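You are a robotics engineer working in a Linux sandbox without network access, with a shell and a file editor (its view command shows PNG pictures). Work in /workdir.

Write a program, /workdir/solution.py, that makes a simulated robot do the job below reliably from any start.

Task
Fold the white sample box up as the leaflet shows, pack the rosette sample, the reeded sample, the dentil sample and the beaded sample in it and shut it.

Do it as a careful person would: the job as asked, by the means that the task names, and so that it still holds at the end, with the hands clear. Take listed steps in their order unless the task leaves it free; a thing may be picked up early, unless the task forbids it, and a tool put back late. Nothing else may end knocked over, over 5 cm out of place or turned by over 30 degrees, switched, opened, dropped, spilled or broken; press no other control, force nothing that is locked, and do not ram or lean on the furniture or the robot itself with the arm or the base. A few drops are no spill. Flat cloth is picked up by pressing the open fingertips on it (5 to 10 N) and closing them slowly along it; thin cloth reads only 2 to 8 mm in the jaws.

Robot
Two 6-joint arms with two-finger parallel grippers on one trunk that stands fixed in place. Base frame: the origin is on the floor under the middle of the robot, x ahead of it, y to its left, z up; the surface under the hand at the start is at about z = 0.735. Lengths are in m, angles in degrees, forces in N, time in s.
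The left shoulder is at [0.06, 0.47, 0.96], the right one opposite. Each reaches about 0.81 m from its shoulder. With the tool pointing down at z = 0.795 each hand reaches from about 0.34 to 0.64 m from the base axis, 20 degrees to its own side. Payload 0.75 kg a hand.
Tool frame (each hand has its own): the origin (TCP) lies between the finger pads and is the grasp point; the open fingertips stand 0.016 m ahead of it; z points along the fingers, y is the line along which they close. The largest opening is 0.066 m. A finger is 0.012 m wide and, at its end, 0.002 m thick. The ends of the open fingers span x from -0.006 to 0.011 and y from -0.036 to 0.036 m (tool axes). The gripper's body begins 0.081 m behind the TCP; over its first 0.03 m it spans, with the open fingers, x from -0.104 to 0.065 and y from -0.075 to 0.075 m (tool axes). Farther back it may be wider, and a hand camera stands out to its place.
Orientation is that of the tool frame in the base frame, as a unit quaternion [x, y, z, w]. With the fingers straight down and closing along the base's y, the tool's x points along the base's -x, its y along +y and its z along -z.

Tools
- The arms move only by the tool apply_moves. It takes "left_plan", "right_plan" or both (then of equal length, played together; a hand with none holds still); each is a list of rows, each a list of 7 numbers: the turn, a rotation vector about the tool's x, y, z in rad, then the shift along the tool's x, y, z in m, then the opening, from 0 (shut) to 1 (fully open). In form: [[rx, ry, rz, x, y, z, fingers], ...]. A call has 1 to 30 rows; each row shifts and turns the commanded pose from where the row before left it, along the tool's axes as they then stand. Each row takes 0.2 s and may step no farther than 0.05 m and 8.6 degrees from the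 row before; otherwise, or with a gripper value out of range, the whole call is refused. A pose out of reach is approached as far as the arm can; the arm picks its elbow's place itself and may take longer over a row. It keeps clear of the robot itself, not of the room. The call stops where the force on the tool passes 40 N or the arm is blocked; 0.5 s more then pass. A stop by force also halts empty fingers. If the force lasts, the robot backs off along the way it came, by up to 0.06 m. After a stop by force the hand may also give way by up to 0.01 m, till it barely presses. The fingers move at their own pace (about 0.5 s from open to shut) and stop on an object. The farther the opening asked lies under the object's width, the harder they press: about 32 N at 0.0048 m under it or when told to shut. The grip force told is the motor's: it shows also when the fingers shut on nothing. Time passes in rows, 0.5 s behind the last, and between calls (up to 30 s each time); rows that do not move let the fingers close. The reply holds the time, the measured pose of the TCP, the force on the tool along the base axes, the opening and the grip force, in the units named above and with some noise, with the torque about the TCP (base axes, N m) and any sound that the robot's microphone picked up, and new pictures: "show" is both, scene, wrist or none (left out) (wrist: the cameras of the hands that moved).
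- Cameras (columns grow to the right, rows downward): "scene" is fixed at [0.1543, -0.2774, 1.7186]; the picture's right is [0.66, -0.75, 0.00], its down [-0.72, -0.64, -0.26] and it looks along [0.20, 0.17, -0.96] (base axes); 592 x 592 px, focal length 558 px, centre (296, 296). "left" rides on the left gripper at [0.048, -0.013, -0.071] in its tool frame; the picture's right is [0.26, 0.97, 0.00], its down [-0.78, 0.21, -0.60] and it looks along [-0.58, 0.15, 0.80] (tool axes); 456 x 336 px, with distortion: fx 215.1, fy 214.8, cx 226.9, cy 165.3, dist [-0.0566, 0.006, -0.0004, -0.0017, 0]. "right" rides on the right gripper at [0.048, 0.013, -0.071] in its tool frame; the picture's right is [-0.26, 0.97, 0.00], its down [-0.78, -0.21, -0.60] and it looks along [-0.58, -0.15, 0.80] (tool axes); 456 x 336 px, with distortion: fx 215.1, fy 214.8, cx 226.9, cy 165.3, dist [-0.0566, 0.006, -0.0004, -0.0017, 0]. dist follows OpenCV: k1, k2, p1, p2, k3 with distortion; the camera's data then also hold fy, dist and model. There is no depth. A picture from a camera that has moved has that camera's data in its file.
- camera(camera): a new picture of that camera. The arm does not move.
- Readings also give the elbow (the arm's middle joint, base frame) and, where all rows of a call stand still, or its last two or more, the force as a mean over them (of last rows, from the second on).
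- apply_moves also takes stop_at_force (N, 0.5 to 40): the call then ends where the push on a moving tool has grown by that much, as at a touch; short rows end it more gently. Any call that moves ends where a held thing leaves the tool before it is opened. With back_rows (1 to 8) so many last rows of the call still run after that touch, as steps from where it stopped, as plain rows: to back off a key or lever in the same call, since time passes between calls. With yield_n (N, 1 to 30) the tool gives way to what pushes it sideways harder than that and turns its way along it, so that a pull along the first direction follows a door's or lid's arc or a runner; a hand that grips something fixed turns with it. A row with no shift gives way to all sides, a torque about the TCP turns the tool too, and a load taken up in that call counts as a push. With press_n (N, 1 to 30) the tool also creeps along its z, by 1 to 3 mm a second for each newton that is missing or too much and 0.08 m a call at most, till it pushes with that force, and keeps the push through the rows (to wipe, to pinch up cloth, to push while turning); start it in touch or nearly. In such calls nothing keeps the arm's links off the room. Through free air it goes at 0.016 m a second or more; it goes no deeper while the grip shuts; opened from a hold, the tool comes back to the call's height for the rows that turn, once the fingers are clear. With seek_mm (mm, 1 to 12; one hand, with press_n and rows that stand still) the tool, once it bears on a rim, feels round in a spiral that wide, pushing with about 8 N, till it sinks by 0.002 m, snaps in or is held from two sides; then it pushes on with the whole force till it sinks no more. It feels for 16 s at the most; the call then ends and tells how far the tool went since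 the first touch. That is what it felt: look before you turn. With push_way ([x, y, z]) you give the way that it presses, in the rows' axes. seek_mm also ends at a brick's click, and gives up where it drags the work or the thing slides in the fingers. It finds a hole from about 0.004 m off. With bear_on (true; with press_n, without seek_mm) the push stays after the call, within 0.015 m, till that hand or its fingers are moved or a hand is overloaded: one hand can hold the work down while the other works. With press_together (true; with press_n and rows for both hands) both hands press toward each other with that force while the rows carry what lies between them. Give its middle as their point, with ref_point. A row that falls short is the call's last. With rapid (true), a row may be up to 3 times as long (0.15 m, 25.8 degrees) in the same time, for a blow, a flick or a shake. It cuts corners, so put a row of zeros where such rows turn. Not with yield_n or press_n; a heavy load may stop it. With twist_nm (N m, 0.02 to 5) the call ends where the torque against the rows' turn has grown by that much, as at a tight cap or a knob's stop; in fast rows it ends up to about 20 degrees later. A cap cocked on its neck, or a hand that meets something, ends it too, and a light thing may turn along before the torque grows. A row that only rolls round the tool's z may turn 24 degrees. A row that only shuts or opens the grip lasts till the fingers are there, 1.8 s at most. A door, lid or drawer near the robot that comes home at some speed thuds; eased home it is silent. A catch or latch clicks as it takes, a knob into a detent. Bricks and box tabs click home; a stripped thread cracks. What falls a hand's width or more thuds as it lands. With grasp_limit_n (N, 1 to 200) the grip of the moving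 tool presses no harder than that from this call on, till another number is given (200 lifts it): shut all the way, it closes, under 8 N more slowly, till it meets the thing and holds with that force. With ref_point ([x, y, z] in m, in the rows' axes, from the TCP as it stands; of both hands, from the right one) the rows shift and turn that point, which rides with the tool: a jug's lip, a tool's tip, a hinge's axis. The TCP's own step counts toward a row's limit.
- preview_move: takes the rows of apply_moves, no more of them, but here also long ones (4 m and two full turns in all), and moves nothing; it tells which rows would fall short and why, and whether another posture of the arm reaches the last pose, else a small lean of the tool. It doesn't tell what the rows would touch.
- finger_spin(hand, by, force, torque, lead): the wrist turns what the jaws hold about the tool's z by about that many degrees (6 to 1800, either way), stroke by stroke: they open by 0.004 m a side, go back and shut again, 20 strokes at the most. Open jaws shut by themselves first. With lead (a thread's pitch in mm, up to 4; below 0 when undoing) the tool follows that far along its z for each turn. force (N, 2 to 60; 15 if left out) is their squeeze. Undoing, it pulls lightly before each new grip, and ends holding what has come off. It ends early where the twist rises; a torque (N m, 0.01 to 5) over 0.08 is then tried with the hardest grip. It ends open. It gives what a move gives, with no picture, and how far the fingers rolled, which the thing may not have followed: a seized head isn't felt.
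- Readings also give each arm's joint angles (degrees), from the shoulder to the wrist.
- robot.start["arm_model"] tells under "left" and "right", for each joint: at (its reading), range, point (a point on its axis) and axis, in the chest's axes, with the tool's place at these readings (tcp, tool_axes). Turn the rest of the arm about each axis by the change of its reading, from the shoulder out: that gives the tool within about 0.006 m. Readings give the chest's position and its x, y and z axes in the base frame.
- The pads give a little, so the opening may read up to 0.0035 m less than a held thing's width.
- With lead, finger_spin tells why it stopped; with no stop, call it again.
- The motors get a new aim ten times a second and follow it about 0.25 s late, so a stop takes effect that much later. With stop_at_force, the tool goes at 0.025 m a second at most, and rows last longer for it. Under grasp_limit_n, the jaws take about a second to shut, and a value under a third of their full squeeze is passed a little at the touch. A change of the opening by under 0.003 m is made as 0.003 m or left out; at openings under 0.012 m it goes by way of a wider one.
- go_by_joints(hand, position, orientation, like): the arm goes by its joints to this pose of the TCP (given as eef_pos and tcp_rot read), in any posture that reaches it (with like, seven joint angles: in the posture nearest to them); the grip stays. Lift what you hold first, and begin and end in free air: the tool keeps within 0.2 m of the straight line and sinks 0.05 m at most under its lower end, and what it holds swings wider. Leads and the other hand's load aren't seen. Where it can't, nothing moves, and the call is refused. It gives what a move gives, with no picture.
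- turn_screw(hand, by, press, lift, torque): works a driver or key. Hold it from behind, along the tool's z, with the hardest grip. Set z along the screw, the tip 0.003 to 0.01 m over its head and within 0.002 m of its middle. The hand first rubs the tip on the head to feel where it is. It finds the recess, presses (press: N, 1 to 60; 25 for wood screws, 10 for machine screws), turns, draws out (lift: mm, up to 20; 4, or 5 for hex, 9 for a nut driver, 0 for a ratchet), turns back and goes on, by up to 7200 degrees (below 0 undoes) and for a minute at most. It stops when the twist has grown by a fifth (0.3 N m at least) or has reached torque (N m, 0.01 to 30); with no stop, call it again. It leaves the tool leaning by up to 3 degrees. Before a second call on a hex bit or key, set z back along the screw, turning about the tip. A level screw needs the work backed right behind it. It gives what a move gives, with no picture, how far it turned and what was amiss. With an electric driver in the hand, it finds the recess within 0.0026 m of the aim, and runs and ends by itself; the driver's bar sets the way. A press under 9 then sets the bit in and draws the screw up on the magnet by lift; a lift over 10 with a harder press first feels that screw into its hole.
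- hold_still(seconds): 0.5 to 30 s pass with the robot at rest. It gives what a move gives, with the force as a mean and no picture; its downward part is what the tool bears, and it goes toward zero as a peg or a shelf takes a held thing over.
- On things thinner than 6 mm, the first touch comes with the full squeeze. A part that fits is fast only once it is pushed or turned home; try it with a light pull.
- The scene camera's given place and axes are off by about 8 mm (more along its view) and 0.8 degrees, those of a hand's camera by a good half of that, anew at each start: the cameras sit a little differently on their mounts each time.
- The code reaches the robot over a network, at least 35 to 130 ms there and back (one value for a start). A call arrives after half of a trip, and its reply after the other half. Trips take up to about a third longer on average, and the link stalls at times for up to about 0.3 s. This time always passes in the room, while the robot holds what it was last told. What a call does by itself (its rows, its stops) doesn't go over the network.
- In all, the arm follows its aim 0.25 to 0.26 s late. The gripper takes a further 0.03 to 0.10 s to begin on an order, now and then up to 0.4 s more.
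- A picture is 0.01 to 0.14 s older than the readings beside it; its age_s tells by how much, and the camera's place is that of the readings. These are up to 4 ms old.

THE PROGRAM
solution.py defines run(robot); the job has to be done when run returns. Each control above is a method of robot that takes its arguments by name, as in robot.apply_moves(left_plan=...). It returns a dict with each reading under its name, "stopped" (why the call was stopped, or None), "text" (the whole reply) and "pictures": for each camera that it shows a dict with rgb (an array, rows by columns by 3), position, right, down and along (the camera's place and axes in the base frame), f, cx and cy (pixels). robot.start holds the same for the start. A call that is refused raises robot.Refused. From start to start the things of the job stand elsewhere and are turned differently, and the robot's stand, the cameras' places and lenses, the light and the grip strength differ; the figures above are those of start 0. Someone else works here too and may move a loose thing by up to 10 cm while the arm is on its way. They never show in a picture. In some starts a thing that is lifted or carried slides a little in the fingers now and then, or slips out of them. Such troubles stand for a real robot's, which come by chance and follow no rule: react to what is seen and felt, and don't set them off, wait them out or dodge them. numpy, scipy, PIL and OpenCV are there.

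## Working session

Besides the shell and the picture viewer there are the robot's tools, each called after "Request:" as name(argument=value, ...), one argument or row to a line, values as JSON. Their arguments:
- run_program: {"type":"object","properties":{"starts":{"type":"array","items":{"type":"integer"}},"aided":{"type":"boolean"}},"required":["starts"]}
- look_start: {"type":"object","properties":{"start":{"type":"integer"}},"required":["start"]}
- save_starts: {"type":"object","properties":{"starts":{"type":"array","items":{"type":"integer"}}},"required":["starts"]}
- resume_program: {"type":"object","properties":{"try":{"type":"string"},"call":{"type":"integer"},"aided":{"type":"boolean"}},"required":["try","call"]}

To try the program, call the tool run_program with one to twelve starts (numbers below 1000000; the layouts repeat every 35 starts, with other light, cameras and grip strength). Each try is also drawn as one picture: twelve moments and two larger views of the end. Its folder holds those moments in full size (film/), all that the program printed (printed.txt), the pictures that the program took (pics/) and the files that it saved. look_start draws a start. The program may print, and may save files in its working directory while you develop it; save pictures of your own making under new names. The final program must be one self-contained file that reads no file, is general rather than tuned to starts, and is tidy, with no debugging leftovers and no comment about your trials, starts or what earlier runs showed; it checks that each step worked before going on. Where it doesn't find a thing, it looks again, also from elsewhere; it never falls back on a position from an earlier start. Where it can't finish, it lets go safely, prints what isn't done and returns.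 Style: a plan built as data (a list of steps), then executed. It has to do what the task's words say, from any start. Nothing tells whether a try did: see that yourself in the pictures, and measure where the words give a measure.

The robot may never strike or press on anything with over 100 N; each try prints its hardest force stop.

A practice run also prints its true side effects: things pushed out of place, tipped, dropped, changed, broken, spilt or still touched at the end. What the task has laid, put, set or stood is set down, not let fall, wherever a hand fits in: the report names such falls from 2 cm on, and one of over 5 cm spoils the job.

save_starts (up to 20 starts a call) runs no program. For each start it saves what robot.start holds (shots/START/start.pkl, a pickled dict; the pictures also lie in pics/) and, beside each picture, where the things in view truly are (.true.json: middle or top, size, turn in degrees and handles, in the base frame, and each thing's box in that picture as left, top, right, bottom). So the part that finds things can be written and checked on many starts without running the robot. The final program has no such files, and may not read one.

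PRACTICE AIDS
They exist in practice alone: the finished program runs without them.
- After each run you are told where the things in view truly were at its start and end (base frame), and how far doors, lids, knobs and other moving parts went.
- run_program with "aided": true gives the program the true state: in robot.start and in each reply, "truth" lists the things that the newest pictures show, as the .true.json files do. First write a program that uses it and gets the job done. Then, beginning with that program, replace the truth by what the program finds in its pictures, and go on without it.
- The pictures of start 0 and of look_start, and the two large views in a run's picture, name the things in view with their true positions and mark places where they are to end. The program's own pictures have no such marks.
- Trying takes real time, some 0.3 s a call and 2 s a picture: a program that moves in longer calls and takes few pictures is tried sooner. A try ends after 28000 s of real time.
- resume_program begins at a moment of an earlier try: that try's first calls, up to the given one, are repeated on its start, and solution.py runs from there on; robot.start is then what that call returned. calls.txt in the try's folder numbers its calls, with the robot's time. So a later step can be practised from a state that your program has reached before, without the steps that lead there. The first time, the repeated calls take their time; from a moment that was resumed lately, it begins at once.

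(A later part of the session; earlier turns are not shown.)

```bash
cd /workdir && cat devrun.py last.sh dv.py ed.py
```

```text
"dev wrapper: logs, saves views and state, resumes"
import sys,os,glob,pickle,traceback,time,importlib.util,shutil,numpy as np
np.set_printoptions(precision=1,suppress=True,linewidth=200)
def load():
    shutil.copy('/workdir/main.py','main_used.py')
    sp=importlib.util.spec_from_file_location('main','main_used.py'); M=importlib.util.module_from_spec(sp); sys.modules['main']=M; sp.loader.exec_module(M); return M
class Proxy:
    def __init__(s,r): s._r=r; s.start=r.start; s.Refused=r.Refused; s.n=0; s.T={}; s.fresh=set(); s.job=None; s.f=open('log.txt','w'); s.jf=open('joints.pkl','wb'); s.upd(r.start); s.last=''; s.t=r.start.get('time_s',0)
    def upd(s,o):
        s.fresh=set()
        for t in o.get('truth',[]): n=t['name'].replace('white sample box','').strip() or 'box'; s.T[n]=t; s.fresh.add(n)
    def log(s,*a): print(*a,file=s.f,flush=True)
    def truth(s):
        ab=lambda n:''.join(w[0] for w in n.split()); b=s.T.get('box')
        if not b: return ''
        now={ab(n):round(t['now']) for n,t in s.T.items() if 'now' in t}; now['@']=f"{b['centre'][0]:.3f},{b['centre'][1]:.3f},{b['yaw']:.0f}"+(f",t{b['tilt']}" if b['tilt'] else '')
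        for n,t in s.T.items():
            if 'sample' in n: now[n[:3] if n[0]!='s' else 'tray']=f"{t['centre'][0]:.3f},{t['centre'][1]:.3f},{t['centre'][2]:.3f},{t['yaw']:.0f}"+(f",t{t['tilt']}" if t['tilt'] else '')
        old=s.last or {}; s.last=now
        return ' '.join(f'{k}={v}' for k,v in now.items() if old.get(k,0)!=v)
    def __getattr__(s,name):
        def call(**kw):
            o=getattr(s._r,name)(**kw); s.n+=1; s.upd(o); s.t=o.get('time_s',s.t)
            if name!='camera':
                fr=[f for f in traceback.extract_stack() if f.filename.endswith('main_used.py') and f.name not in('play','move','attempt','run','wait')]
                txt=f"{s.n} {'>'.join(f.name for f in fr[-3:])}:{fr[-1].lineno if fr else ''}"
                if s.job:
                    rig=s.job.rig; keep=rig.reply; rig.reply=o
                    for h in(rig.left,rig.right):
                        if h.side+'_plan' in kw: txt+=f" {h.side[0].upper()} e{(h.fingertip()-h.fingertip(h.aim))*1e3} F{np.round(h.reading('contact_force')).astype(int)} op{h.opening*1e3:.1f}/{h.reading('finger_force'):.0f}"
                    pickle.dump((s.n,[f.name for f in fr],[dict(side=h.side,moved=h.side+'_plan' in kw,aim=h.aim,drift=h.drift,sent=h.sent,q=h.joints(),force=h.force,F=h.reading('contact_force'),tip=h.tip) for h in(rig.left,rig.right)]),s.jf); s.jf.flush()
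                    rig.reply=keep
                s.log(txt,'|',s.truth(),*(['STOP',o['stopped'][:110]] if o.get('stopped') else []),*[l[:260] for l in o['text'].split('\n') if 'heard' in l or 'short' in l])
            return o
        return call
def go(robot,cheat=False,until=None,skip=0,tweak=None):
    M=load(); P=Proxy(robot); os.makedirs('views',exist_ok=True); os.makedirs('state',exist_ok=True); first=0
    k=os.path.basename(os.getcwd()).split('start')[1].split('_')[0]
    if robot.start.get('time_s',0)>0:
        c=[f for f in sorted(glob.glob(f'/workdir/runs/*_start{k}/state/*.pkl')) if abs(float(f.split('_')[-1][:-4])-robot.start['time_s'])<.06]
        first,P.n,P.T,job=pickle.load(open(c[-1],'rb')); job.rig.robot=P; P.log('restored',c[-1]); first+=skip
        for a,v in vars(M.Job(type('R',(),{'start':pickle.load(open(f'/workdir/shots/0/start.pkl','rb'))}))).items(): vars(job).setdefault(a,v)
    else: job=M.Job(P)
    P.job=job
    def truebox(b):
        t=P.T['box']; g=getattr(job,'gauge',np.zeros(3)); return M.Box(*(np.r_[t['centre'][:2],t['yaw']]+g),{**b.angles,**{n:x['now'] for n,x in P.T.items() if 'now' in x}})
    pic=M.Bench.picture; V=M.View.__init__
    def init(s,picture,hand=None): V(s,picture,hand); s.raw=picture
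    M.View.__init__=init
    def dump(view,kind,*more):
        h=view.hand; pickle.dump((view.raw,h and (h.side,view.joints,h.true,h.mount),P.T,P.fresh,*more),open(f'views/{P.n:04d}_{kind}.pkl','wb'))
    rb=M.Bench.read_box
    def read_box(s,view,doubtful):
        dump(view,'box',(s.box.pose,s.box.angles),doubtful); fit=rb(s,view,doubtful); b=fit.box
        txt=f"  SEE {P.n} n{fit.matched} a{fit.agreement:.2f} {b.x:.3f},{b.y:.3f},{b.yaw:.1f} "+' '.join(f'{n}={b[n]:.0f}' for n in doubtful)
        if 'box' in P.T:
            t=truebox(b); e=np.r_[(b.pose-t.pose)[:2]*1e3,M.wrap(b.yaw-t.yaw),[b[n]-t[n] for n in doubtful]]; txt+=f' err{e}'
            if np.abs(e).max()>5 or fit.matched<60 or fit.agreement<.65:
                txt+=' BAD'
                if cheat: fit=fit._replace(box=M.Box(*t.pose,{**s.box.angles,**{n:t[n] for n in doubtful}}),matched=200,agreement=1)
        P.log(txt); return fit
    M.Bench.read_box=read_box
    ft,fs=M.find_tray,M.find_sample
    def find_tray(view,*a):
        dump(view,'tray',a); p,sc=ft(view,*a); t=P.T.get('sample tray'); P.log(f'  TRAY {P.n} {p*[1e3,1e3,1]} s{sc:.2f}',t and (p[:2]-t['centre'][:2])*1e3); return p,sc
    def find_sample(view,name,*a):
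        dump(view,name,a); p,sc=fs(view,name,*a); t=P.T.get(name+' sample'); P.log(f'  {name} {P.n} {p*[1e3,1e3,1]} s{sc:.2f}',t and ((p[:2]-t['centre'][:2])*1e3,round(M.wrap(2*(p[2]-t['yaw']))/2))); return p,sc
    M.find_tray,M.find_sample=find_tray,find_sample
    ca=M.Bench.calibrate
    def calibrate(s,n):
        try: ca(s,n)
        finally:
            c=s.calibration
            if c.shots:
                if 'box' in P.T: s.gauge=s.box.pose-np.r_[P.T['box']['centre'][:2],P.T['box']['yaw']]; s.gauge[2]=M.wrap(s.gauge[2]); P.log('  gauge',s.gauge*[1e3,1e3,1])
                P.log('  CAL',c.solve()[1].round(),s.box.pose*[1e3,1e3,1])
                for h,e in zip(c.hands,c.errors.reshape(2,18)*c.SPREAD): P.log('  ',h.side,np.degrees(e[:6]),'foot',e[6:9]*1e3,np.degrees(e[9:11]),'cam',h.mount[:3]*1e3,np.degrees(h.mount[3:]),'sag',np.degrees(h.sag).round(2).tolist())
    M.Bench.calibrate=calibrate
    if tweak: tweak(M,job,P)
    t0=time.time()
    for i,step in list(enumerate(M.PLAN))[first:until]:
        rig=job.rig; keep=rig.reply; rig.robot=None; rig.reply={a:b for a,b in keep.items() if a not in('pictures','truth')}
        shots=job.calibration.shots
        if i>2: job.calibration.shots=[]
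        for sh in job.calibration.shots:
            for a in('colour','card','wood','raw','edges','normals'): vars(sh[0]).pop(a,None)
        pickle.dump((i,P.n,P.T,job),open(f'state/{i:02d}_{P.n}_{P.t:.1f}.pkl','wb')); rig.robot=P; rig.reply=keep
        P.log(f'== {i} {step.name} call {P.n} t{P.t:.0f} real{time.time()-t0:.0f}')
        if not M.attempt(job,step): print('FAILED',i,step.name); P.log('FAILED'); return
    if until is None: job.park(); print('done')
    else:
        rig=job.rig; rig.robot=None; rig.reply={a:b for a,b in rig.reply.items() if a not in('pictures','truth')}; job.calibration.shots=[]
        pickle.dump((until,P.n,P.T,job),open(f'state/{until:02d}_{P.n}_{P.t:.1f}.pkl','wb'))
    P.log(f'== end call {P.n} t{P.t:.0f} real{time.time()-t0:.0f}')
D=${RUN:-$(ls -d /workdir/runs/* | tail -1)}; grep -E "${1:-.}" $D/log.txt | cut -c1-${2:-170}; grep -A14 Traceback $D/printed.txt; echo $D
"dev helpers for offline vision"
import pickle,json,glob,sys,time,numpy as np,cv2
import main as M
np.set_printoptions(precision=3,suppress=True,linewidth=170)
class Fake:
    def __init__(s,start): s.start=start
def labels(v):
    im=np.clip(v.colour*[163,124,79],0,255).astype(np.uint8); o=(im*.6).astype(np.uint8)
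    o[v.card]+=np.uint8([0,0,100]); o[v.wood]+=np.uint8([0,60,0])
    for p in np.rint(v.edges).astype(int): o[p[1],p[0]]=(255,255,0)
    return o[...,::-1].copy()
def overlay(v,box,cam=None,sc=2,im=None):
    cam=cam or v.camera
    im=np.clip(v.colour*[163,124,79],0,255).astype(np.uint8)[...,::-1] if im is None else im
    im=cv2.resize(im,None,fx=sc,fy=sc,interpolation=cv2.INTER_CUBIC)
    for p in np.rint((v.edges+.5)*sc-.5).astype(int): im[p[1],p[0]]=(0,255,255)
    for p in cam.silhouette(box)[1]: cv2.circle(im,tuple(int(x) for x in np.rint((p+.5)*sc-.5)),1,(255,0,0),-1)
    return im
def mosaic(ims,cols,out='/tmp/t.png',sc=1):
    H=max(i.shape[0] for i in ims);W=max(i.shape[1] for i in ims); m=np.zeros((-(-len(ims)//cols)*H,cols*W,3),np.uint8)
    for k,i in enumerate(ims): m[k//cols*H:k//cols*H+i.shape[0],k%cols*W:k%cols*W+i.shape[1]]=i
    cv2.imwrite(out,cv2.resize(m,None,fx=sc,fy=sc,interpolation=cv2.INTER_AREA))
def truth0(k):
    T={}
    for c in('scene','left','right'):
        for t in json.load(open(f'/workdir/shots/{k}/pics/000_{c}.true.json'))['things']: T[t['name']]=t
    return T
class FH:
    def __init__(s,k,side,joints,true,mount):
        s.arm=M.Arm(pickle.load(open(f'/workdir/shots/{k%35}/start.pkl','rb')),side); s.j=joints; s.true=s.arm.corrected(np.r_[true,np.zeros(6)]) if isinstance(true,np.ndarray) else true; s.mount=mount; s.side=side
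    def joints(s): return s.j
def loadview(f):
    raw,h,T,fresh,*more=pickle.load(open(f,'rb')); k=int(f.split('start')[1].split('/')[0].split('_')[0])
    return M.View(raw,h and FH(k,*h)),T,fresh,more
def truebox(T,ang={}):
    t=T['box']; return M.Box(*t['centre'][:2],t['yaw'],{**ang,**{n:x['now'] for n,x in T.items() if 'now' in x}})
def rgb(v): return np.clip(v.colour*[163,124,79],0,255).astype(np.uint8)[...,::-1].copy()
def jlog(run):
    f=open(run+'/joints.pkl','rb'); L=[]
    while True:
        try: L.append(pickle.load(f))
        except EOFError: return L
def calviews(run):
    "views taken while calibrating, as lists per series"
    k=int(run.split('start')[1]); rig=M.Rig(Fake(pickle.load(open(f'/workdir/shots/{k%35}/start.pkl','rb')))); out=[]; last=-99
    files=[f for f in sorted(glob.glob(run+'/pics/*.png')) if 'scene' not in f and '/000_' not in f]
    for f,(n,fr,hs) in zip(files,[x for x in jlog(run) if x[1][-1]=='picture']):
        if fr[-2]=='calibrate':
            i=int('right' in f); h=(rig.left,rig.right)[i]; d=hs[i]
            p=json.load(open(f[:-3]+'json')); p['rgb']=cv2.imread(f)[...,::-1]; h.joints=lambda d=d:d['q']; v=M.View(p,h); v.raw=p; v.d=d
            if n-last>12: out.append([])
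            out[-1].append(v); last=n
    return rig,out
def sub(f,a,b,n=1):
    f='/workdir/src/'+f if '/' not in f else f
    s=open(f).read(); assert s.count(a)>=1,('missing',f,a[:60]); assert n==0 or s.count(a)==n,('many',s.count(a),a[:60]); open(f,'w').write(s.replace(a,b))
def cut(f,a,z,b):
    "replace from a up to (not including) z"
    f='/workdir/src/'+f if '/' not in f else f
    s=open(f).read(); i=s.index(a); j=s.index(z,i+1); open(f,'w').write(s[:i]+b+s[j:])
```

Request:
run_program(
  starts=[3,6,8],
  aided=true,
)

```text
start 3: the program ran to its end; ended at 984 s after 460 calls; force stops 0; side effects: sample tray was pushed out of place; picture: runs/038_start3/film.png
truly, at the start (base frame, m): white sample box middle [0.451, 0.098, 0.736], turned -20.0 degrees; rosette sample middle [0.545, -0.28, 0.748], turned 115.0 degrees; white sample box inside top [0.451, 0.099, 0.738], turned -20.0 degrees; reeded sample middle [0.507, -0.199, 0.748], turned 119.0 degrees; dentil sample middle [0.469, -0.316, 0.748], turned 110.0 degrees; beaded sample middle [0.431, -0.234, 0.748], turned 118.0 degrees; white sample box left front ear middle [0.309, 0.047, 0.736], turned to -0.0 degrees (shut 90.0, open 0.0); white sample box front wall middle [0.417, 0.009, 0.736], turned to -0.0 degrees (shut 90.0, open 0.0); white sample box left side middle [0.343, 0.138, 0.736], turned to 0.0 degrees (shut 90.0, open 0.0); white sample box wall top middle [0.408, -0.017, 0.736], turned to -0.0 degrees (shut 90.0, open 0.0); white sample box inner wall middle [0.399, -0.041, 0.736], turned to 0.0 degrees (shut 90.0, open 0.0); white sample box left back ear middle [0.376, 0.227, 0.736], turned to 0.0 degrees (shut 90.0, open 0.0); white sample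 box back wall middle [0.484, 0.187, 0.736], turned to -0.0 degrees (shut 90.0, open 0.0); white sample box right front ear middle [0.524, -0.034, 0.736], turned to -0.0 degrees (shut 90.0, open 0.0); white sample box right side middle [0.559, 0.058, 0.736], turned to 0.0 degrees (shut 90.0, open 0.0); sample tray middle [0.488, -0.257, 0.741], turned 115.0 degrees
truly, at the end (base frame, m): white sample box middle [0.35, 0.003, 0.737], turned 0.0 degrees; rosette sample middle [0.46, -0.515, 0.748], turned 115.0 degrees; white sample box inside top [0.35, 0.005, 0.738], turned 0.0 degrees; reeded sample middle [0.422, -0.433, 0.748], turned 119.0 degrees; dentil sample middle [0.384, -0.55, 0.748], turned 110.0 degrees; beaded sample middle [0.346, -0.469, 0.748], turned 118.0 degrees; white sample box lid flap middle [0.35, 0.274, 0.737], turned to 0.0 degrees (shut 90.0, open 0.0); white sample box lid middle [0.35, 0.188, 0.736], turned to -0.0 degrees (shut 90.0, open 0.0); white sample box left lid wing middle [0.245, 0.191, 0.737], turned to 0.5 degrees (shut 90.0, open 0.0); white sample box right lid wing middle [0.455, 0.191, 0.737], turned to 0.3 degrees (shut 90.0, open 0.0); white sample box wall top middle [0.35, -0.113, 0.739], turned to 125.6 degrees (shut 90.0, open 0.0); white sample box inner wall middle [0.35, -0.089, 0.745], turned to 46.9 degrees (shut 90.0, open 0.0); white sample box back wall middle [0.35, 0.098, 0.737], turned to 0.0 degrees (shut 90.0, open 0.0); sample tray middle [0.403, -0.492, 0.741], turned 115.0 degrees; white sample box front wall middle [0.35, -0.092, 0.737], turned to 0.0 degrees (shut 90.0, open 0.0); white sample box left back ear middle [0.275, 0.072, 0.768], turned to 87.9 degrees (shut 90.0, open 0.0)
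truly, parts that move: white sample box left front ear turns from 90 (shut) to 0 (open) degrees: -0 at the start, -28.3 to 146.4 on the way, 90.7 at the end; white sample box front wall turns from 90 (shut) to 0 (open) degrees: -0 at the start, -0.5 to 4 on the way, 0 at the end; white sample box left side turns from 90 (shut) to 0 (open) degrees: 0 at the start, 0 to 147 on the way, 69.2 at the end; white sample box wall top turns from 90 (shut) to 0 (open) degrees: -0 at the start, -0.5 to 133.3 on the way, 125.6 at the end; white sample box inner wall turns from 90 (shut) to 0 (open) degrees: 0 at the start, -0.1 to 56 on the way, 46.9 at the end; white sample box left back ear turns from 90 (shut) to 0 (open) degrees: 0 at the start, -28.3 to 148 on the way, 87.9 at the end; white sample box back wall turns from 90 (shut) to 0 (open) degrees: -0 at the start, -0.5 to 0.2 on the way, 0 at the end; white sample box right front ear turns from 90 (shut) to 0 (open) degrees: -0 at the start, -26.6 to 146.5 on the way, 91 at the end
roll the front wall up and over: the jaws read 2 mm in place of 10
roll the front wall up and over: the box is not where it was
roll the front wall up and over: the box is not where it was
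FAILED 13 roll the front wall up and over

start 6: the program ran to its end; ended at 955 s after 455 calls; force stops 0; side effects: sample tray was pushed out of place; picture: runs/038_start6/film.png
truly, at the start (base frame, m): white sample box middle [0.287, 0.162, 0.736], turned -77.0 degrees; rosette sample middle [0.429, -0.117, 0.748], turned 168.0 degrees; white sample box inside top [0.289, 0.163, 0.738], turned -77.0 degrees; reeded sample middle [0.341, -0.098, 0.748], turned 172.0 degrees; dentil sample middle [0.411, -0.199, 0.748], turned 163.0 degrees; beaded sample middle [0.324, -0.18, 0.748], turned 171.0 degrees; sample tray middle [0.376, -0.149, 0.741], turned 168.0 degrees; white sample box back wall middle [0.38, 0.183, 0.736], turned to -0.0 degrees (shut 90.0, open 0.0); white sample box right side middle [0.312, 0.05, 0.736], turned to 0.0 degrees (shut 90.0, open 0.0); white sample box right back ear middle [0.405, 0.071, 0.736], turned to 0.0 degrees (shut 90.0, open 0.0); white sample box front wall middle [0.194, 0.141, 0.736], turned to -0.0 degrees (shut 90.0, open 0.0); white sample box lid middle [0.468, 0.203, 0.736], turned to -0.0 degrees (shut 90.0, open 0.0); white sample box left side middle [0.262, 0.275, 0.736], turned to 0.0 degrees (shut 90.0, open 0.0); white sample box right front ear middle [0.217, 0.029, 0.736], turned to -0.0 degrees (shut 90.0, open 0.0); white sample box left back ear middle [0.354, 0.295, 0.736], turned to 0.0 degrees (shut 90.0, open 0.0); white sample box wall top middle [0.168, 0.136, 0.736], turned to -0.0 degrees (shut 90.0, open 0.0)
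truly, at the end (base frame, m): white sample box middle [0.355, -0.001, 0.736], turned 0.0 degrees; rosette sample middle [0.455, -0.46, 0.748], turned 168.0 degrees; white sample box inside top [0.355, 0.001, 0.738], turned 0.0 degrees; reeded sample middle [0.368, -0.441, 0.748], turned 172.0 degrees; dentil sample middle [0.438, -0.542, 0.748], turned 163.0 degrees; beaded sample middle [0.35, -0.523, 0.748], turned 171.0 degrees; white sample box lid flap middle [0.354, 0.27, 0.737], turned to 0.0 degrees (shut 90.0, open 0.0); white sample box lid middle [0.354, 0.184, 0.736], turned to -0.0 degrees (shut 90.0, open 0.0); white sample box inner wall middle [0.355, -0.129, 0.76], turned to 77.7 degrees (shut 90.0, open 0.0); white sample box left lid wing middle [0.249, 0.187, 0.737], turned to 0.2 degrees (shut 90.0, open 0.0); white sample box right lid wing middle [0.459, 0.187, 0.737], turned to 0.1 degrees (shut 90.0, open 0.0); white sample box wall top middle [0.355, -0.123, 0.737], turned to 5.4 degrees (shut 90.0, open 0.0); sample tray middle [0.403, -0.492, 0.741], turned 168.0 degrees; white sample box front wall middle [0.355, -0.096, 0.737], turned to 0.1 degrees (shut 90.0, open 0.0); white sample box back wall middle [0.354, 0.094, 0.736], turned to 0.0 degrees (shut 90.0, open 0.0); white sample box left front ear middle [0.292, -0.071, 0.761], turned to 86.9 degrees (shut 90.0, open 0.0)
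truly, parts that move: white sample box back wall turns from 90 (shut) to 0 (open) degrees: -0 at the start, -0.7 to 0.5 on the way, 0 at the end; white sample box right side turns from 90 (shut) to 0 (open) degrees: 0 at the start, 0 to 147.2 on the way, 86.2 at the end; white sample box right back ear turns from 90 (shut) to 0 (open) degrees: 0 at the start, -30 to 145.8 on the way, 86.6 at the end; white sample box front wall turns from 90 (shut) to 0 (open) degrees: -0 at the start, -2.6 to 6.2 on the way, 0.1 at the end; white sample box lid turns from 90 (shut) to 0 (open) degrees: -0 at the start, -0.2 to 0.7 on the way, -0 at the end; white sample box left side turns from 90 (shut) to 0 (open) degrees: 0 at the start, 0 to 148.4 on the way, 88.4 at the end; white sample box right front ear turns from 90 (shut) to 0 (open) degrees: -0 at the start, -30.1 to 147.4 on the way, 87.8 at the end; white sample box left back ear turns from 90 (shut) to 0 (open) degrees: 0 at the start, -35.8 to 145.8 on the way, 86.6 at the end
roll the front wall up and over: the jaws read 2 mm in place of 10
roll the front wall up and over: the box is not where it was
roll the front wall up and over: the box is not where it was
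FAILED 13 roll the front wall up and over

start 8: the program ran to its end; ended at 1029 s after 498 calls; force stops 0; side effects: sample tray was pushed out of place; picture: runs/038_start8/film.png
truly, at the start (base frame, m): white sample box middle [0.413, 0.265, 0.736], turned -42.0 degrees; rosette sample middle [0.42, -0.067, 0.748], turned -111.0 degrees; white sample box inside top [0.414, 0.266, 0.738], turned -42.0 degrees; reeded sample middle [0.388, -0.151, 0.748], turned -107.0 degrees; dentil sample middle [0.498, -0.097, 0.748], turned -116.0 degrees; beaded sample middle [0.466, -0.181, 0.748], turned -108.0 degrees; sample tray middle [0.443, -0.124, 0.741], turned -111.0 degrees; white sample box inner wall middle [0.314, 0.154, 0.736], turned to 0.0 degrees (shut 90.0, open 0.0); white sample box wall top middle [0.332, 0.174, 0.736], turned to -0.0 degrees (shut 90.0, open 0.0); white sample box front wall middle [0.35, 0.194, 0.736], turned to -0.0 degrees (shut 90.0, open 0.0); white sample box right front ear middle [0.434, 0.116, 0.736], turned to -0.0 degrees (shut 90.0, open 0.0); white sample box left front ear middle [0.262, 0.269, 0.736], turned to -0.0 degrees (shut 90.0, open 0.0); white sample box right side middle [0.499, 0.188, 0.736], turned to 0.0 degrees (shut 90.0, open 0.0); white sample box left side middle [0.327, 0.342, 0.736], turned to 0.0 degrees (shut 90.0, open 0.0)
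truly, at the end (base frame, m): white sample box middle [0.356, -0.009, 0.736], turned 0.0 degrees; rosette sample middle [0.382, -0.436, 0.748], turned -111.0 degrees; white sample box inside top [0.356, -0.008, 0.738], turned 0.0 degrees; reeded sample middle [0.349, -0.519, 0.748], turned -107.0 degrees; dentil sample middle [0.46, -0.466, 0.748], turned -116.0 degrees; beaded sample middle [0.427, -0.55, 0.748], turned -108.0 degrees; white sample box lid flap middle [0.357, 0.261, 0.737], turned to 0.0 degrees (shut 90.0, open 0.0); white sample box lid middle [0.356, 0.176, 0.737], turned to 0.0 degrees (shut 90.0, open 0.0); white sample box inner wall middle [0.355, -0.137, 0.761], turned to 75.7 degrees (shut 90.0, open 0.0); white sample box left lid wing middle [0.251, 0.179, 0.737], turned to 0.2 degrees (shut 90.0, open 0.0); white sample box wall top middle [0.355, -0.132, 0.737], turned to 7.9 degrees (shut 90.0, open 0.0); white sample box right lid wing middle [0.461, 0.178, 0.737], turned to 0.3 degrees (shut 90.0, open 0.0); white sample box front wall middle [0.355, -0.105, 0.737], turned to 0.2 degrees (shut 90.0, open 0.0); white sample box left front ear middle [0.292, -0.079, 0.762], turned to 86.9 degrees (shut 90.0, open 0.0); sample tray middle [0.405, -0.493, 0.741], turned -111.0 degrees; white sample box right front ear middle [0.421, -0.078, 0.763], turned to 89.0 degrees (shut 90.0, open 0.0)
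truly, parts that move: white sample box inner wall turns from 90 (shut) to 0 (open) degrees: 0 at the start, 0 to 137.8 on the way, 75.7 at the end; white sample box wall top turns from 90 (shut) to 0 (open) degrees: -0 at the start, -0.4 to 20.8 on the way, 7.9 at the end; white sample box front wall turns from 90 (shut) to 0 (open) degrees: -0 at the start, -2.4 to 5.3 on the way, 0.2 at the end; white sample box right front ear turns from 90 (shut) to 0 (open) degrees: -0 at the start, -30.2 to 149.4 on the way, 89 at the end; white sample box left front ear turns from 90 (shut) to 0 (open) degrees: -0 at the start, -26.8 to 146.2 on the way, 86.9 at the end; white sample box right side turns from 90 (shut) to 0 (open) degrees: 0 at the start, 0 to 147.4 on the way, 83 at the end; white sample box left side turns from 90 (shut) to 0 (open) degrees: 0 at the start, 0 to 145.7 on the way, 87 at the end; white sample box left back ear turns from 90 (shut) to 0 (open) degrees: 0 at the start, -26.8 to 146.3 on the way, 87 at the end
roll the front wall up and over: the jaws read 2 mm in place of 10
roll the front wall up and over: the box is not where it was
roll the front wall up and over: the box is not where it was
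FAILED 13 roll the front wall up and over
```

```bash
cd /workdir && for k in 3 6 8; do echo "--- $k"; awk '/^== 11/,0' runs/038_start$k/log.txt | cut -c1-190 | head -62; done
```

```text
--- 3
== 11 start the front wall call 345 t752 real868
346 stage>park>travel:329 L e[-1.7 -1.9 -0.2] F[12 -8 -1] op65.8/0 | rs=85
347 picture>travel>lift:355 R e[-0.7  1.3  1.6] F[-1 -2 -8] op0.0/0 | @=0.351,-0.005,0
348 view_of>picture>travel:329 R e[-0.3 -2.2  0.5] F[-13 -11  -2] op66.1/0 | 
349 look>view_of>picture:881 | 
  SEE 350 n276 a0.97 0.354,-0.007,-0.3  err[-0.6  0.7 -0.2]
351 view_of>picture>travel:329 R e[-0.9  0.6 -0.8] F[13  6 -2] op66.1/0 | 
352 look>view_of>picture:881 | 
  SEE 353 n308 a0.98 0.354,-0.008,-0.3 inner wall=1 err[-0.4  0.2 -0.2  1. ]
354 start_fold>pinch_up>travel:329 R e[ 0.8 -0.1  0.3] F[3 2 5] op59.9/0 | 
355 start_front>start_fold>pinch_up:1133 R e[ 0.8  0.4 -0.3] F[2 2 5] op59.9/0 | 
356 start_front>start_fold>pinch_up:1135 R e[0.3 0.2 0.6] F[-3 -4 14] op59.9/0 | @=0.351,-0.004,0
357 start_front>start_fold>pinch_up:1137 R e[0.  0.9 0.2] F[2 2 7] op51.2/12 | wt=1 @=0.351,-0.006,0
358 start_front>start_fold>pinch_up:1139 R e[0.1 0.4 0.1] F[ 6  7 16] op50.4/10 | 
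359 start_front>start_fold>pinch_up:1141 R e[0.1 0.6 0.7] F[ 5  4 15] op50.1/13 | 
360 start_front>start_fold>pinch_up:1143 R e[0.3 1.8 1.3] F[ -8 -13  20] op46.5/12 | wt=9 iw=40 @=0.351,-0.005,0
361 start_front>start_fold>pinch_up:1145 R e[1.4 1.7 2.4] F[10 19 -7] op50.4/0 | wt=0 iw=15 rbe=88 @=0.352,-0.001,0
362 start_front>start_fold>pinch_up:1149 R e[1.5 1.4 2.1] F[10 16 -4] op50.4/0 | 
363 view_of>picture>travel:329 R e[-0.6 -0.6  1.4] F[13  7  0] op66.1/0 | 
364 look>view_of>picture:881 | 
  SEE 365 n309 a0.98 0.356,-0.004,-0.2 inner wall=16 err[-0.3 -0.4 -0.1  0.5]
== 12 loosen the front wall's creases call 365 t791 real917
366 park>park>travel:329 R e[ 0.2  0.8 -0.1] F[11  6 -1] op66.1/0 | 
367 view_of>picture>travel:329 L e[ 0.6 -2.1 -1. ] F[-14   9  -2] op65.8/0 | 
368 look>view_of>picture:881 | 
  SEE 369 n279 a0.93 0.355,-0.005,-0.4  err[-0.8 -0.6 -0.3]
370 stage>press>travel:329 L e[2.7 0.6 0.1] F[-8 14  4] op21.8/0 | 
371 break_front>stage>press:342 L e[ 1.3 -0.4  1.7] F[-11  15   7] op0.0/26 | 
372 stage>press>settle:310 L e[ 0.4 -0.1 -0.6] F[1 0 5] op0.0/25 | 
373 break_front>stage>press:344 L e[ 1.  -0.7  0.3] F[-12  17  27] op0.0/25 | 
374 view_of>picture>travel:329 R e[ 0.  -0.4 -1.7] F[-12  -7  -3] op66.1/0 | 
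375 look>view_of>picture:881 | 
  SEE 376 n263 a0.98 0.356,-0.004,-0.3  err[-0.2  0.1 -0.2]
377 sweep>approach>travel:329 R e[-0.1  0.5  0.3] F[-8 -4  6] op20.2/0 | 
378 break_front>sweep>approach:335 R e[ 0.6  1.5 -0.5] F[-7 -3  6] op20.2/0 | 
379 sweep>approach>settle:310 R e[1.1 1.8 0.1] F[ 7  3 -9] op20.2/0 | 
380 sweep>approach>settle:310 R e[0.5 0.6 0.8] F[  8   5 -10] op20.2/0 | 
381 break_front>sweep:1176 R e[-0.4 -1.2 -0.2] F[-7 -5  6] op20.2/0 | 
382 break_front>sweep:1177 R e[ 1.1 -1.1 -0. ] F[-6 -9  7] op20.4/0 | wt=66 iw=53
383 break_front>sweep>settle:310 R e[ 0.8  0.4 -0.4] F[ -4 -10   7] op20.4/1 | wt=68
384 break_front>sweep:1179 | wt=71
385 break_front>sweep:1181 R e[0.6 0.5 1.4] F[ 9  6 -8] op20.2/0 | wt=40 iw=29 @=0.353,-0.001,0
386 view_of>picture>travel:329 R e[ 0.6 -0.3 -1.1] F[-11  -7  -2] op66.1/0 | 
387 look>view_of>picture:881 | 
  SEE 388 n262 a0.97 0.356,-0.004,-0.3 inner wall=33 err[-1.1  0.9 -0.2  4.1]
== 13 roll the front wall up and over call 388 t838 real977
389 park>park>travel:329 R e[-0.2 -1.2 -1.1] F[11  6  1] op66.1/0 | @=0.353,-0.002,0
390 park>travel>lift:355 L e[-1.2  1.1  0.2] F[ 4 -6 -7] op0.0/25 | @=0.352,0.000,0
391 park>park>travel:329 L e[-1.8  0.6 -1.4] F[12 -8 -1] op65.5/0 | 
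392 view_of>picture>travel:329 L e[-0.5  1.3  1.5] F[-15   9  -3] op65.5/0 | 
393 look>view_of>picture:881 | 
  SEE 394 n282 a0.93 0.355,-0.004,-0.4  err[-0.9 -0.8 -0.3]
395 stage>press>travel:329 L e[-0.2  0.3  0.5] F[-7 11  5] op0.0/0 | 
396 roll_front>stage>press:342 L e[-0.7  0.5 -0.8] F[-8 11  5] op0.0/0 | 
397 roll_front>stage>press:344 L e[ 0.1 -0.   0.4] F[ 0  3 26] op0.0/0 | @=0.352,-0.001,0
398 view_of>picture>travel:329 R e[ 0.7 -1.  -0.8] F[-12  -7  -3] op66.1/0 | 
399 look>view_of>picture:881 | 
  SEE 400 n247 a0.98 0.355,-0.003,-0.3  err[-0.6  0.6 -0.2]
401 roll_front>travel:329 R e[-0.3  1.7  1.5] F[-7 -6  6] op0.0/23 | 
402 roll_front>settle:310 R e[ 0.5  2.4 -0.5] F[-8 -4  6] op0.0/23 | 
403 roll_front>settle:310 R e[-0.  -0.7 -1.1] F[ 7  4 -9] op0.0/24 | 
404 roll_front:1252 R e[1.6 2.9 3.1] F[-1 -3 -8] op0.0/23 | fw=3 wt=45 iw=31
--- 6
== 11 start the front wall call 333 t721 real857
334 stage>park>travel:329 L e[-0.5  1.3 -1.9] F[12 -8 -1] op66.0/0 | 
335 picture>travel>lift:355 R e[-1.5 -0.6  0.4] F[-2 -2 -8] op0.0/0 | fw=0 iw=0 @=0.356,-0.009,0
336 view_of>picture>travel:329 R e[0.8 0.6 1.8] F[-14 -13  -4] op66.0/0 | 
337 look>view_of>picture:881 | 
  SEE 338 n236 a0.69 0.351,-0.007,-0.0  err[ 0.8  0.2 -0. ]
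339 view_of>picture>travel:329 R e[-0.8  0.9  0.1] F[13  7 -2] op66.0/0 | 
340 look>view_of>picture:881 | 
  SEE 341 n246 a0.81 0.352,-0.007,-0.0 inner wall=-0 err[ 1.6 -0.3 -0.  -0.4]
342 start_fold>pinch_up>travel:329 R e[-1.   1.9  0.7] F[2 2 5] op59.0/0 | 
343 start_front>start_fold>pinch_up:1133 R e[-0.7  0.9 -0.4] F[2 3 5] op59.0/0 | 
344 start_fold>pinch_up>settle:310 R e[-0.4  0.5 -1. ] F[ 8  8 -6] op59.0/0 | 
345 start_fold>pinch_up>settle:310 R e[-0.3  0.3 -0.1] F[ 2  2 -7] op59.0/0 | 
346 start_front>start_fold>pinch_up:1135 R e[1.8 1.8 0. ] F[-7 -7  9] op59.2/0 | 
347 start_front>start_fold>pinch_up:1137 R e[ 2.   0.1 -0.2] F[-4 -6  7] op49.8/9 | wt=1 @=0.356,-0.010,0
348 start_front>start_fold>pinch_up:1139 R e[ 2.1 -0.  -0.4] F[ 6  4 15] op49.0/7 | 
349 start_front>start_fold>pinch_up:1141 R e[ 2.1 -0.  -0.3] F[ 3  3 16] op48.9/12 | 
350 start_front>start_fold>pinch_up:1143 R e[ 1.5 -1.9 -0.1] F[ -7 -15  20] op42.0/11 | wt=6 iw=40 @=0.356,-0.009,0
351 start_front>start_fold>pinch_up:1145 R e[ 2.9 -0.6  2.4] F[-3 -5  5] op47.2/0 | ls=88 wt=0 iw=14 @=0.357,-0.006,0
352 start_front>start_fold>pinch_up:1149 R e[ 2.3 -0.   0.9] F[11 18 -5] op47.3/0 | 
353 view_of>picture>travel:329 R e[ 2.   0.5 -0.1] F[14  7  0] op66.0/0 | 
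354 look>view_of>picture:881 | 
  SEE 355 n244 a0.85 0.353,-0.004,0.3 inner wall=13 err[ 1.1  0.2  0.3 -1.2]
== 12 loosen the front wall's creases call 355 t760 real908
356 park>park>travel:329 R e[ 1.  -1.  -1.5] F[12  7  1] op66.0/0 | 
357 view_of>picture>travel:329 L e[ 0.7  1.3 -0.2] F[-14  10  -2] op66.0/0 | 
358 look>view_of>picture:881 | 
  SEE 359 n274 a0.77 0.352,-0.004,0.2  err[ 0.5 -0.3  0.2]
360 stage>press>travel:329 L e[-0.3 -1.7  1.7] F[-9 13  6] op24.0/0 | 
361 break_front>stage>press:342 L e[-0.6 -2.   1.6] F[-8 12  7] op0.0/0 | 
362 stage>press>settle:310 L e[-1.1 -1.9  0.5] F[-10  12   5] op0.0/0 | 
363 stage>press>settle:310 L e[-0.5 -0.6 -0.4] F[-11  15   5] op0.0/0 | 
364 break_front>stage>press:344 L e[ 1.  -0.4 -0.3] F[-1  2 24] op0.0/0 | 
365 view_of>picture>travel:329 R e[-0.5 -0.1  0.2] F[-13  -7  -2] op66.0/0 | 
366 look>view_of>picture:881 | 
  SEE 367 n223 a0.71 0.353,-0.004,0.3  err[ 1.3 -0.2  0.3]
368 sweep>approach>travel:329 R e[-1.4 -1.7 -1.6] F[-8 -7  6] op19.0/0 | 
369 break_front>sweep>approach:335 R e[-1.2 -0.4  0.9] F[-8 -4  7] op19.0/0 | 
370 sweep>approach>settle:310 R e[-1.2  0.6 -1.7] F[-8 -3  6] op19.0/0 | 
371 sweep>approach>settle:310 R e[ 0.5  1.  -0.9] F[  1   0 -10] op19.0/0 | 
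372 sweep>approach>settle:310 R e[ 2.3 -1.5 -0.6] F[  6   4 -10] op19.0/0 | 
373 sweep>approach>settle:310 R e[ 1.6 -1.7  0.3] F[  9   4 -10] op19.0/0 | 
374 break_front>sweep:1176 R e[ 2.9 -4.5 -0.8] F[-8 -6  7] op19.0/0 | 
375 break_front>sweep:1177 R e[ 4.1 -2.6 -0.8] F[ -8 -11   8] op19.2/1 | wt=17 iw=101
376 break_front>sweep>settle:310 R e[ 3.1 -0.4 -0.9] F[10  1 -8] op19.2/1 | wt=16 iw=105
377 break_front>sweep>settle:310 R e[ 2.2  0.5 -0.2] F[10  3 -9] op19.2/1 | iw=106
378 break_front>sweep>settle:310 R e[-0.8  1.3  0.7] F[11  5 -8] op19.1/1 | iw=107
379 break_front>sweep>settle:310 R e[-1.5  0.6  1.4] F[-1 -4 -7] op19.1/0 | wt=14
380 break_front>sweep:1179 | 
381 break_front>sweep:1181 R e[-1.1  0.5  1. ] F[ 8  8 -8] op19.0/0 | wt=6 iw=62
382 view_of>picture>travel:329 R e[ 0.6 -0.3  0.8] F[-12 -10  -3] op66.0/0 | 
383 look>view_of>picture:881 | 
  SEE 384 n205 a0.71 0.354,-0.005,0.4 inner wall=31 err[  2.2  -0.7   0.4 -31.9] BAD
== 13 roll the front wall up and over call 384 t812 real978
385 park>park>travel:329 R e[-0.1  0.7 -0.2] F[12  6  0] op66.0/0 | 
386 park>travel>lift:355 L e[-0.2  1.5 -2.7] F[-2  2 -7] op0.0/0 | @=0.356,-0.004,0
387 park>park>travel:329 L e[-0.3 -1.6 -0.4] F[12 -9 -1] op66.0/0 | 
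388 view_of>picture>travel:329 L e[-0.7  1.7  1.7] F[-14   8  -2] op66.0/0 | 
389 look>view_of>picture:881 | 
  SEE 390 n232 a0.76 0.351,-0.003,0.2  err[ 0.8 -1.6  0.2]
391 stage>press>travel:329 L e[-1.3  0.  -0.2] F[-8 12  6] op0.0/0 | 
392 roll_front>stage>press:342 L e[ 0.2 -1.3  1.7] F[-4  7  6] op0.0/0 | 
--- 8
== 11 start the front wall call 384 t802 real953
385 stage>park>travel:329 L e[-1.  -2.4  0.1] F[11 -7 -2] op65.9/0 | 
386 picture>travel>lift:355 R e[-0.3 -1.3 -0.7] F[-2 -1 -9] op0.0/0 | iw=0 @=0.356,-0.009,0
387 view_of>picture>travel:329 R e[-0.4 -1.6  0.6] F[-15 -12  -2] op65.9/0 | 
388 look>view_of>picture:881 | 
  SEE 389 n232 a0.94 0.357,-0.009,-0.7  err[ 0.7  0.7 -0.7]
390 view_of>picture>travel:329 R e[-1.2  0.5 -0.9] F[15  6 -2] op65.9/0 | 
391 look>view_of>picture:881 | 
  SEE 392 n285 a0.99 0.357,-0.009,-0.7 inner wall=-1 err[ 1.   0.4 -0.7 -0.8]
393 start_fold>pinch_up>travel:329 R e[ 1.  -0.  -0.3] F[3 2 5] op60.1/0 | 
394 start_front>start_fold>pinch_up:1133 R e[-0.6  0.2 -0. ] F[4 2 4] op60.1/0 | 
395 start_front>start_fold>pinch_up:1135 R e[-1.7 -0.5  0.4] F[-3 -4 16] op59.8/0 | @=0.356,-0.008,0
396 start_front>start_fold>pinch_up:1137 R e[-1.9 -0.1  0.4] F[-1 -2  8] op50.4/10 | wt=1 rs=85 @=0.356,-0.010,0
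397 start_front>start_fold>pinch_up:1139 R e[-1.9 -0.1  0.3] F[ 4  3 16] op50.4/10 | 
398 start_front>start_fold>pinch_up:1141 R e[-2.  -0.8  0.2] F[ 3  1 17] op49.0/13 | 
399 start_front>start_fold>pinch_up:1143 R e[-1.8  0.8  0.9] F[-10 -14  20] op46.4/13 | iw=41 wt=8
400 start_front>start_fold>pinch_up:1145 R e[-0.5  0.6  1.8] F[ 9 16 -7] op50.0/0 | iw=15 wt=1 @=0.357,-0.010,0
401 start_front>start_fold>pinch_up:1149 R e[ 0.1 -0.  -0.4] F[12 18 -6] op50.0/0 | 
402 view_of>picture>travel:329 R e[-0.  -0.4  0.1] F[15  7  0] op64.1/0 | 
403 look>view_of>picture:881 | 
  SEE 404 n284 a0.97 0.358,-0.011,-0.6 inner wall=16 err[ 0.6 -0.6 -0.6  0.3]
== 12 loosen the front wall's creases call 404 t842 real1003
405 park>park>travel:329 R e[-0.   0.3 -0.1] F[12  6  0] op64.1/0 | 
406 view_of>picture>travel:329 L e[0.7 0.2 0.6] F[-13   7  -2] op65.9/0 | 
407 look>view_of>picture:881 | 
  SEE 408 n306 a0.98 0.358,-0.011,-0.6  err[ 0.2 -0.4 -0.6]
409 stage>press>travel:329 L e[ 1.9 -0.5  3.9] F[-8 13  4] op27.4/0 | 
410 break_front>stage>press:342 L e[ 2.3 -2.5  2.8] F[-3  6  4] op0.0/26 | 
411 stage>press>settle:310 L e[ 0.6 -0.8  0.8] F[0 1 3] op0.0/25 | 
412 break_front>stage>press:344 L e[ 2.2 -2.4 -0.2] F[ 2 -2 21] op0.0/26 | @=0.357,-0.011,0
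413 view_of>picture>travel:329 R e[ 1.2  0.7 -1.1] F[-14  -7  -2] op64.1/0 | 
414 look>view_of>picture:881 | 
  SEE 415 n247 a0.98 0.358,-0.011,-0.5  err[ 0.7  0.  -0.5]
416 sweep>approach>travel:329 R e[ 1.5 -1.3 -0.6] F[-8 -4  6] op19.8/0 | 
417 break_front>sweep>approach:335 R e[0.3 0.4 1.4] F[-8 -5  6] op19.8/0 | rbe=86
418 sweep>approach>settle:310 R e[ 1.   0.9 -1.1] F[4 0 4] op19.8/0 | 
419 sweep>approach>settle:310 R e[ 0.6  0.7 -1.3] F[  8   3 -10] op19.8/0 | 
420 sweep>approach>settle:310 R e[-0.7 -0.2 -0.5] F[  6   4 -12] op19.8/0 | 
421 break_front>sweep:1176 R e[-0.4 -1.6  0.1] F[-9 -5  7] op19.8/0 | 
422 break_front>sweep:1177 R e[-0.7 -1.2 -1.4] F[ -7 -10   8] op20.2/0 | iw=101 wt=21
423 break_front>sweep>settle:310 R e[-0.2  0.8 -1.1] F[-1 -6 -8] op20.2/1 | iw=104
424 break_front>sweep:1179 | iw=105 wt=19
425 break_front>sweep:1181 R e[-2.5  0.2 -0.9] F[  8   6 -10] op19.8/0 | iw=61 wt=8
426 view_of>picture>travel:329 R e[-0.7 -0.5  0.4] F[-13  -9  -3] op65.9/0 | 
427 look>view_of>picture:881 | 
  SEE 428 n250 a0.97 0.358,-0.011,-0.4 inner wall=31 err[  0.9   0.3  -0.4 -29.8] BAD
== 13 roll the front wall up and over call 428 t888 real1059
429 park>park>travel:329 R e[ 1.   0.6 -0.5] F[13  6  0] op65.9/0 | 
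430 park>travel>lift:355 L e[ 0.4 -1.2  1.2] F[ 0  1 -8] op0.0/26 | @=0.356,-0.009,0
431 park>park>travel:329 L e[-0.6  1.3 -2.5] F[10 -7 -2] op65.9/0 | 
432 view_of>picture>travel:329 L e[ 0.9 -0.3  0.9] F[-12   7  -2] op65.9/0 | 
433 look>view_of>picture:881 | 
  SEE 434 n327 a0.98 0.357,-0.011,-0.6  err[ 0.5 -1.4 -0.5]
435 stage>press>travel:329 L e[-1.  -0.4  1.9] F[-6 10  5] op0.0/0 | 
436 roll_front>stage>press:342 L e[-1.9 -1.3  2.1] F[-7  8  6] op0.0/0 | 
437 stage>press>settle:310 L e[-0.1 -1.4 -0.4] F[-8 10  6] op0.0/0 | 
438 roll_front>stage>press:344 L e[ 1.2 -2.1 -0.1] F[ 1  0 26] op0.0/0 | @=0.357,-0.010,0
439 view_of>picture>travel:329 R e[-1.6 -1.9  0.5] F[-14  -6  -2] op65.9/0 | 
440 look>view_of>picture:881 | 
  SEE 441 n216 a0.95 0.358,-0.011,-0.5  err[ 0.8 -0.2 -0.5]
442 roll_front>travel:329 R e[-0.7 -0.1 -0.5] F[-9 -6  7] op0.0/26 | 
443 roll_front:1252 R e[-0.7  3.1  2.2] F[ -1  -2 -10] op0.0/26 | iw=70 wt=9 fw=4
```

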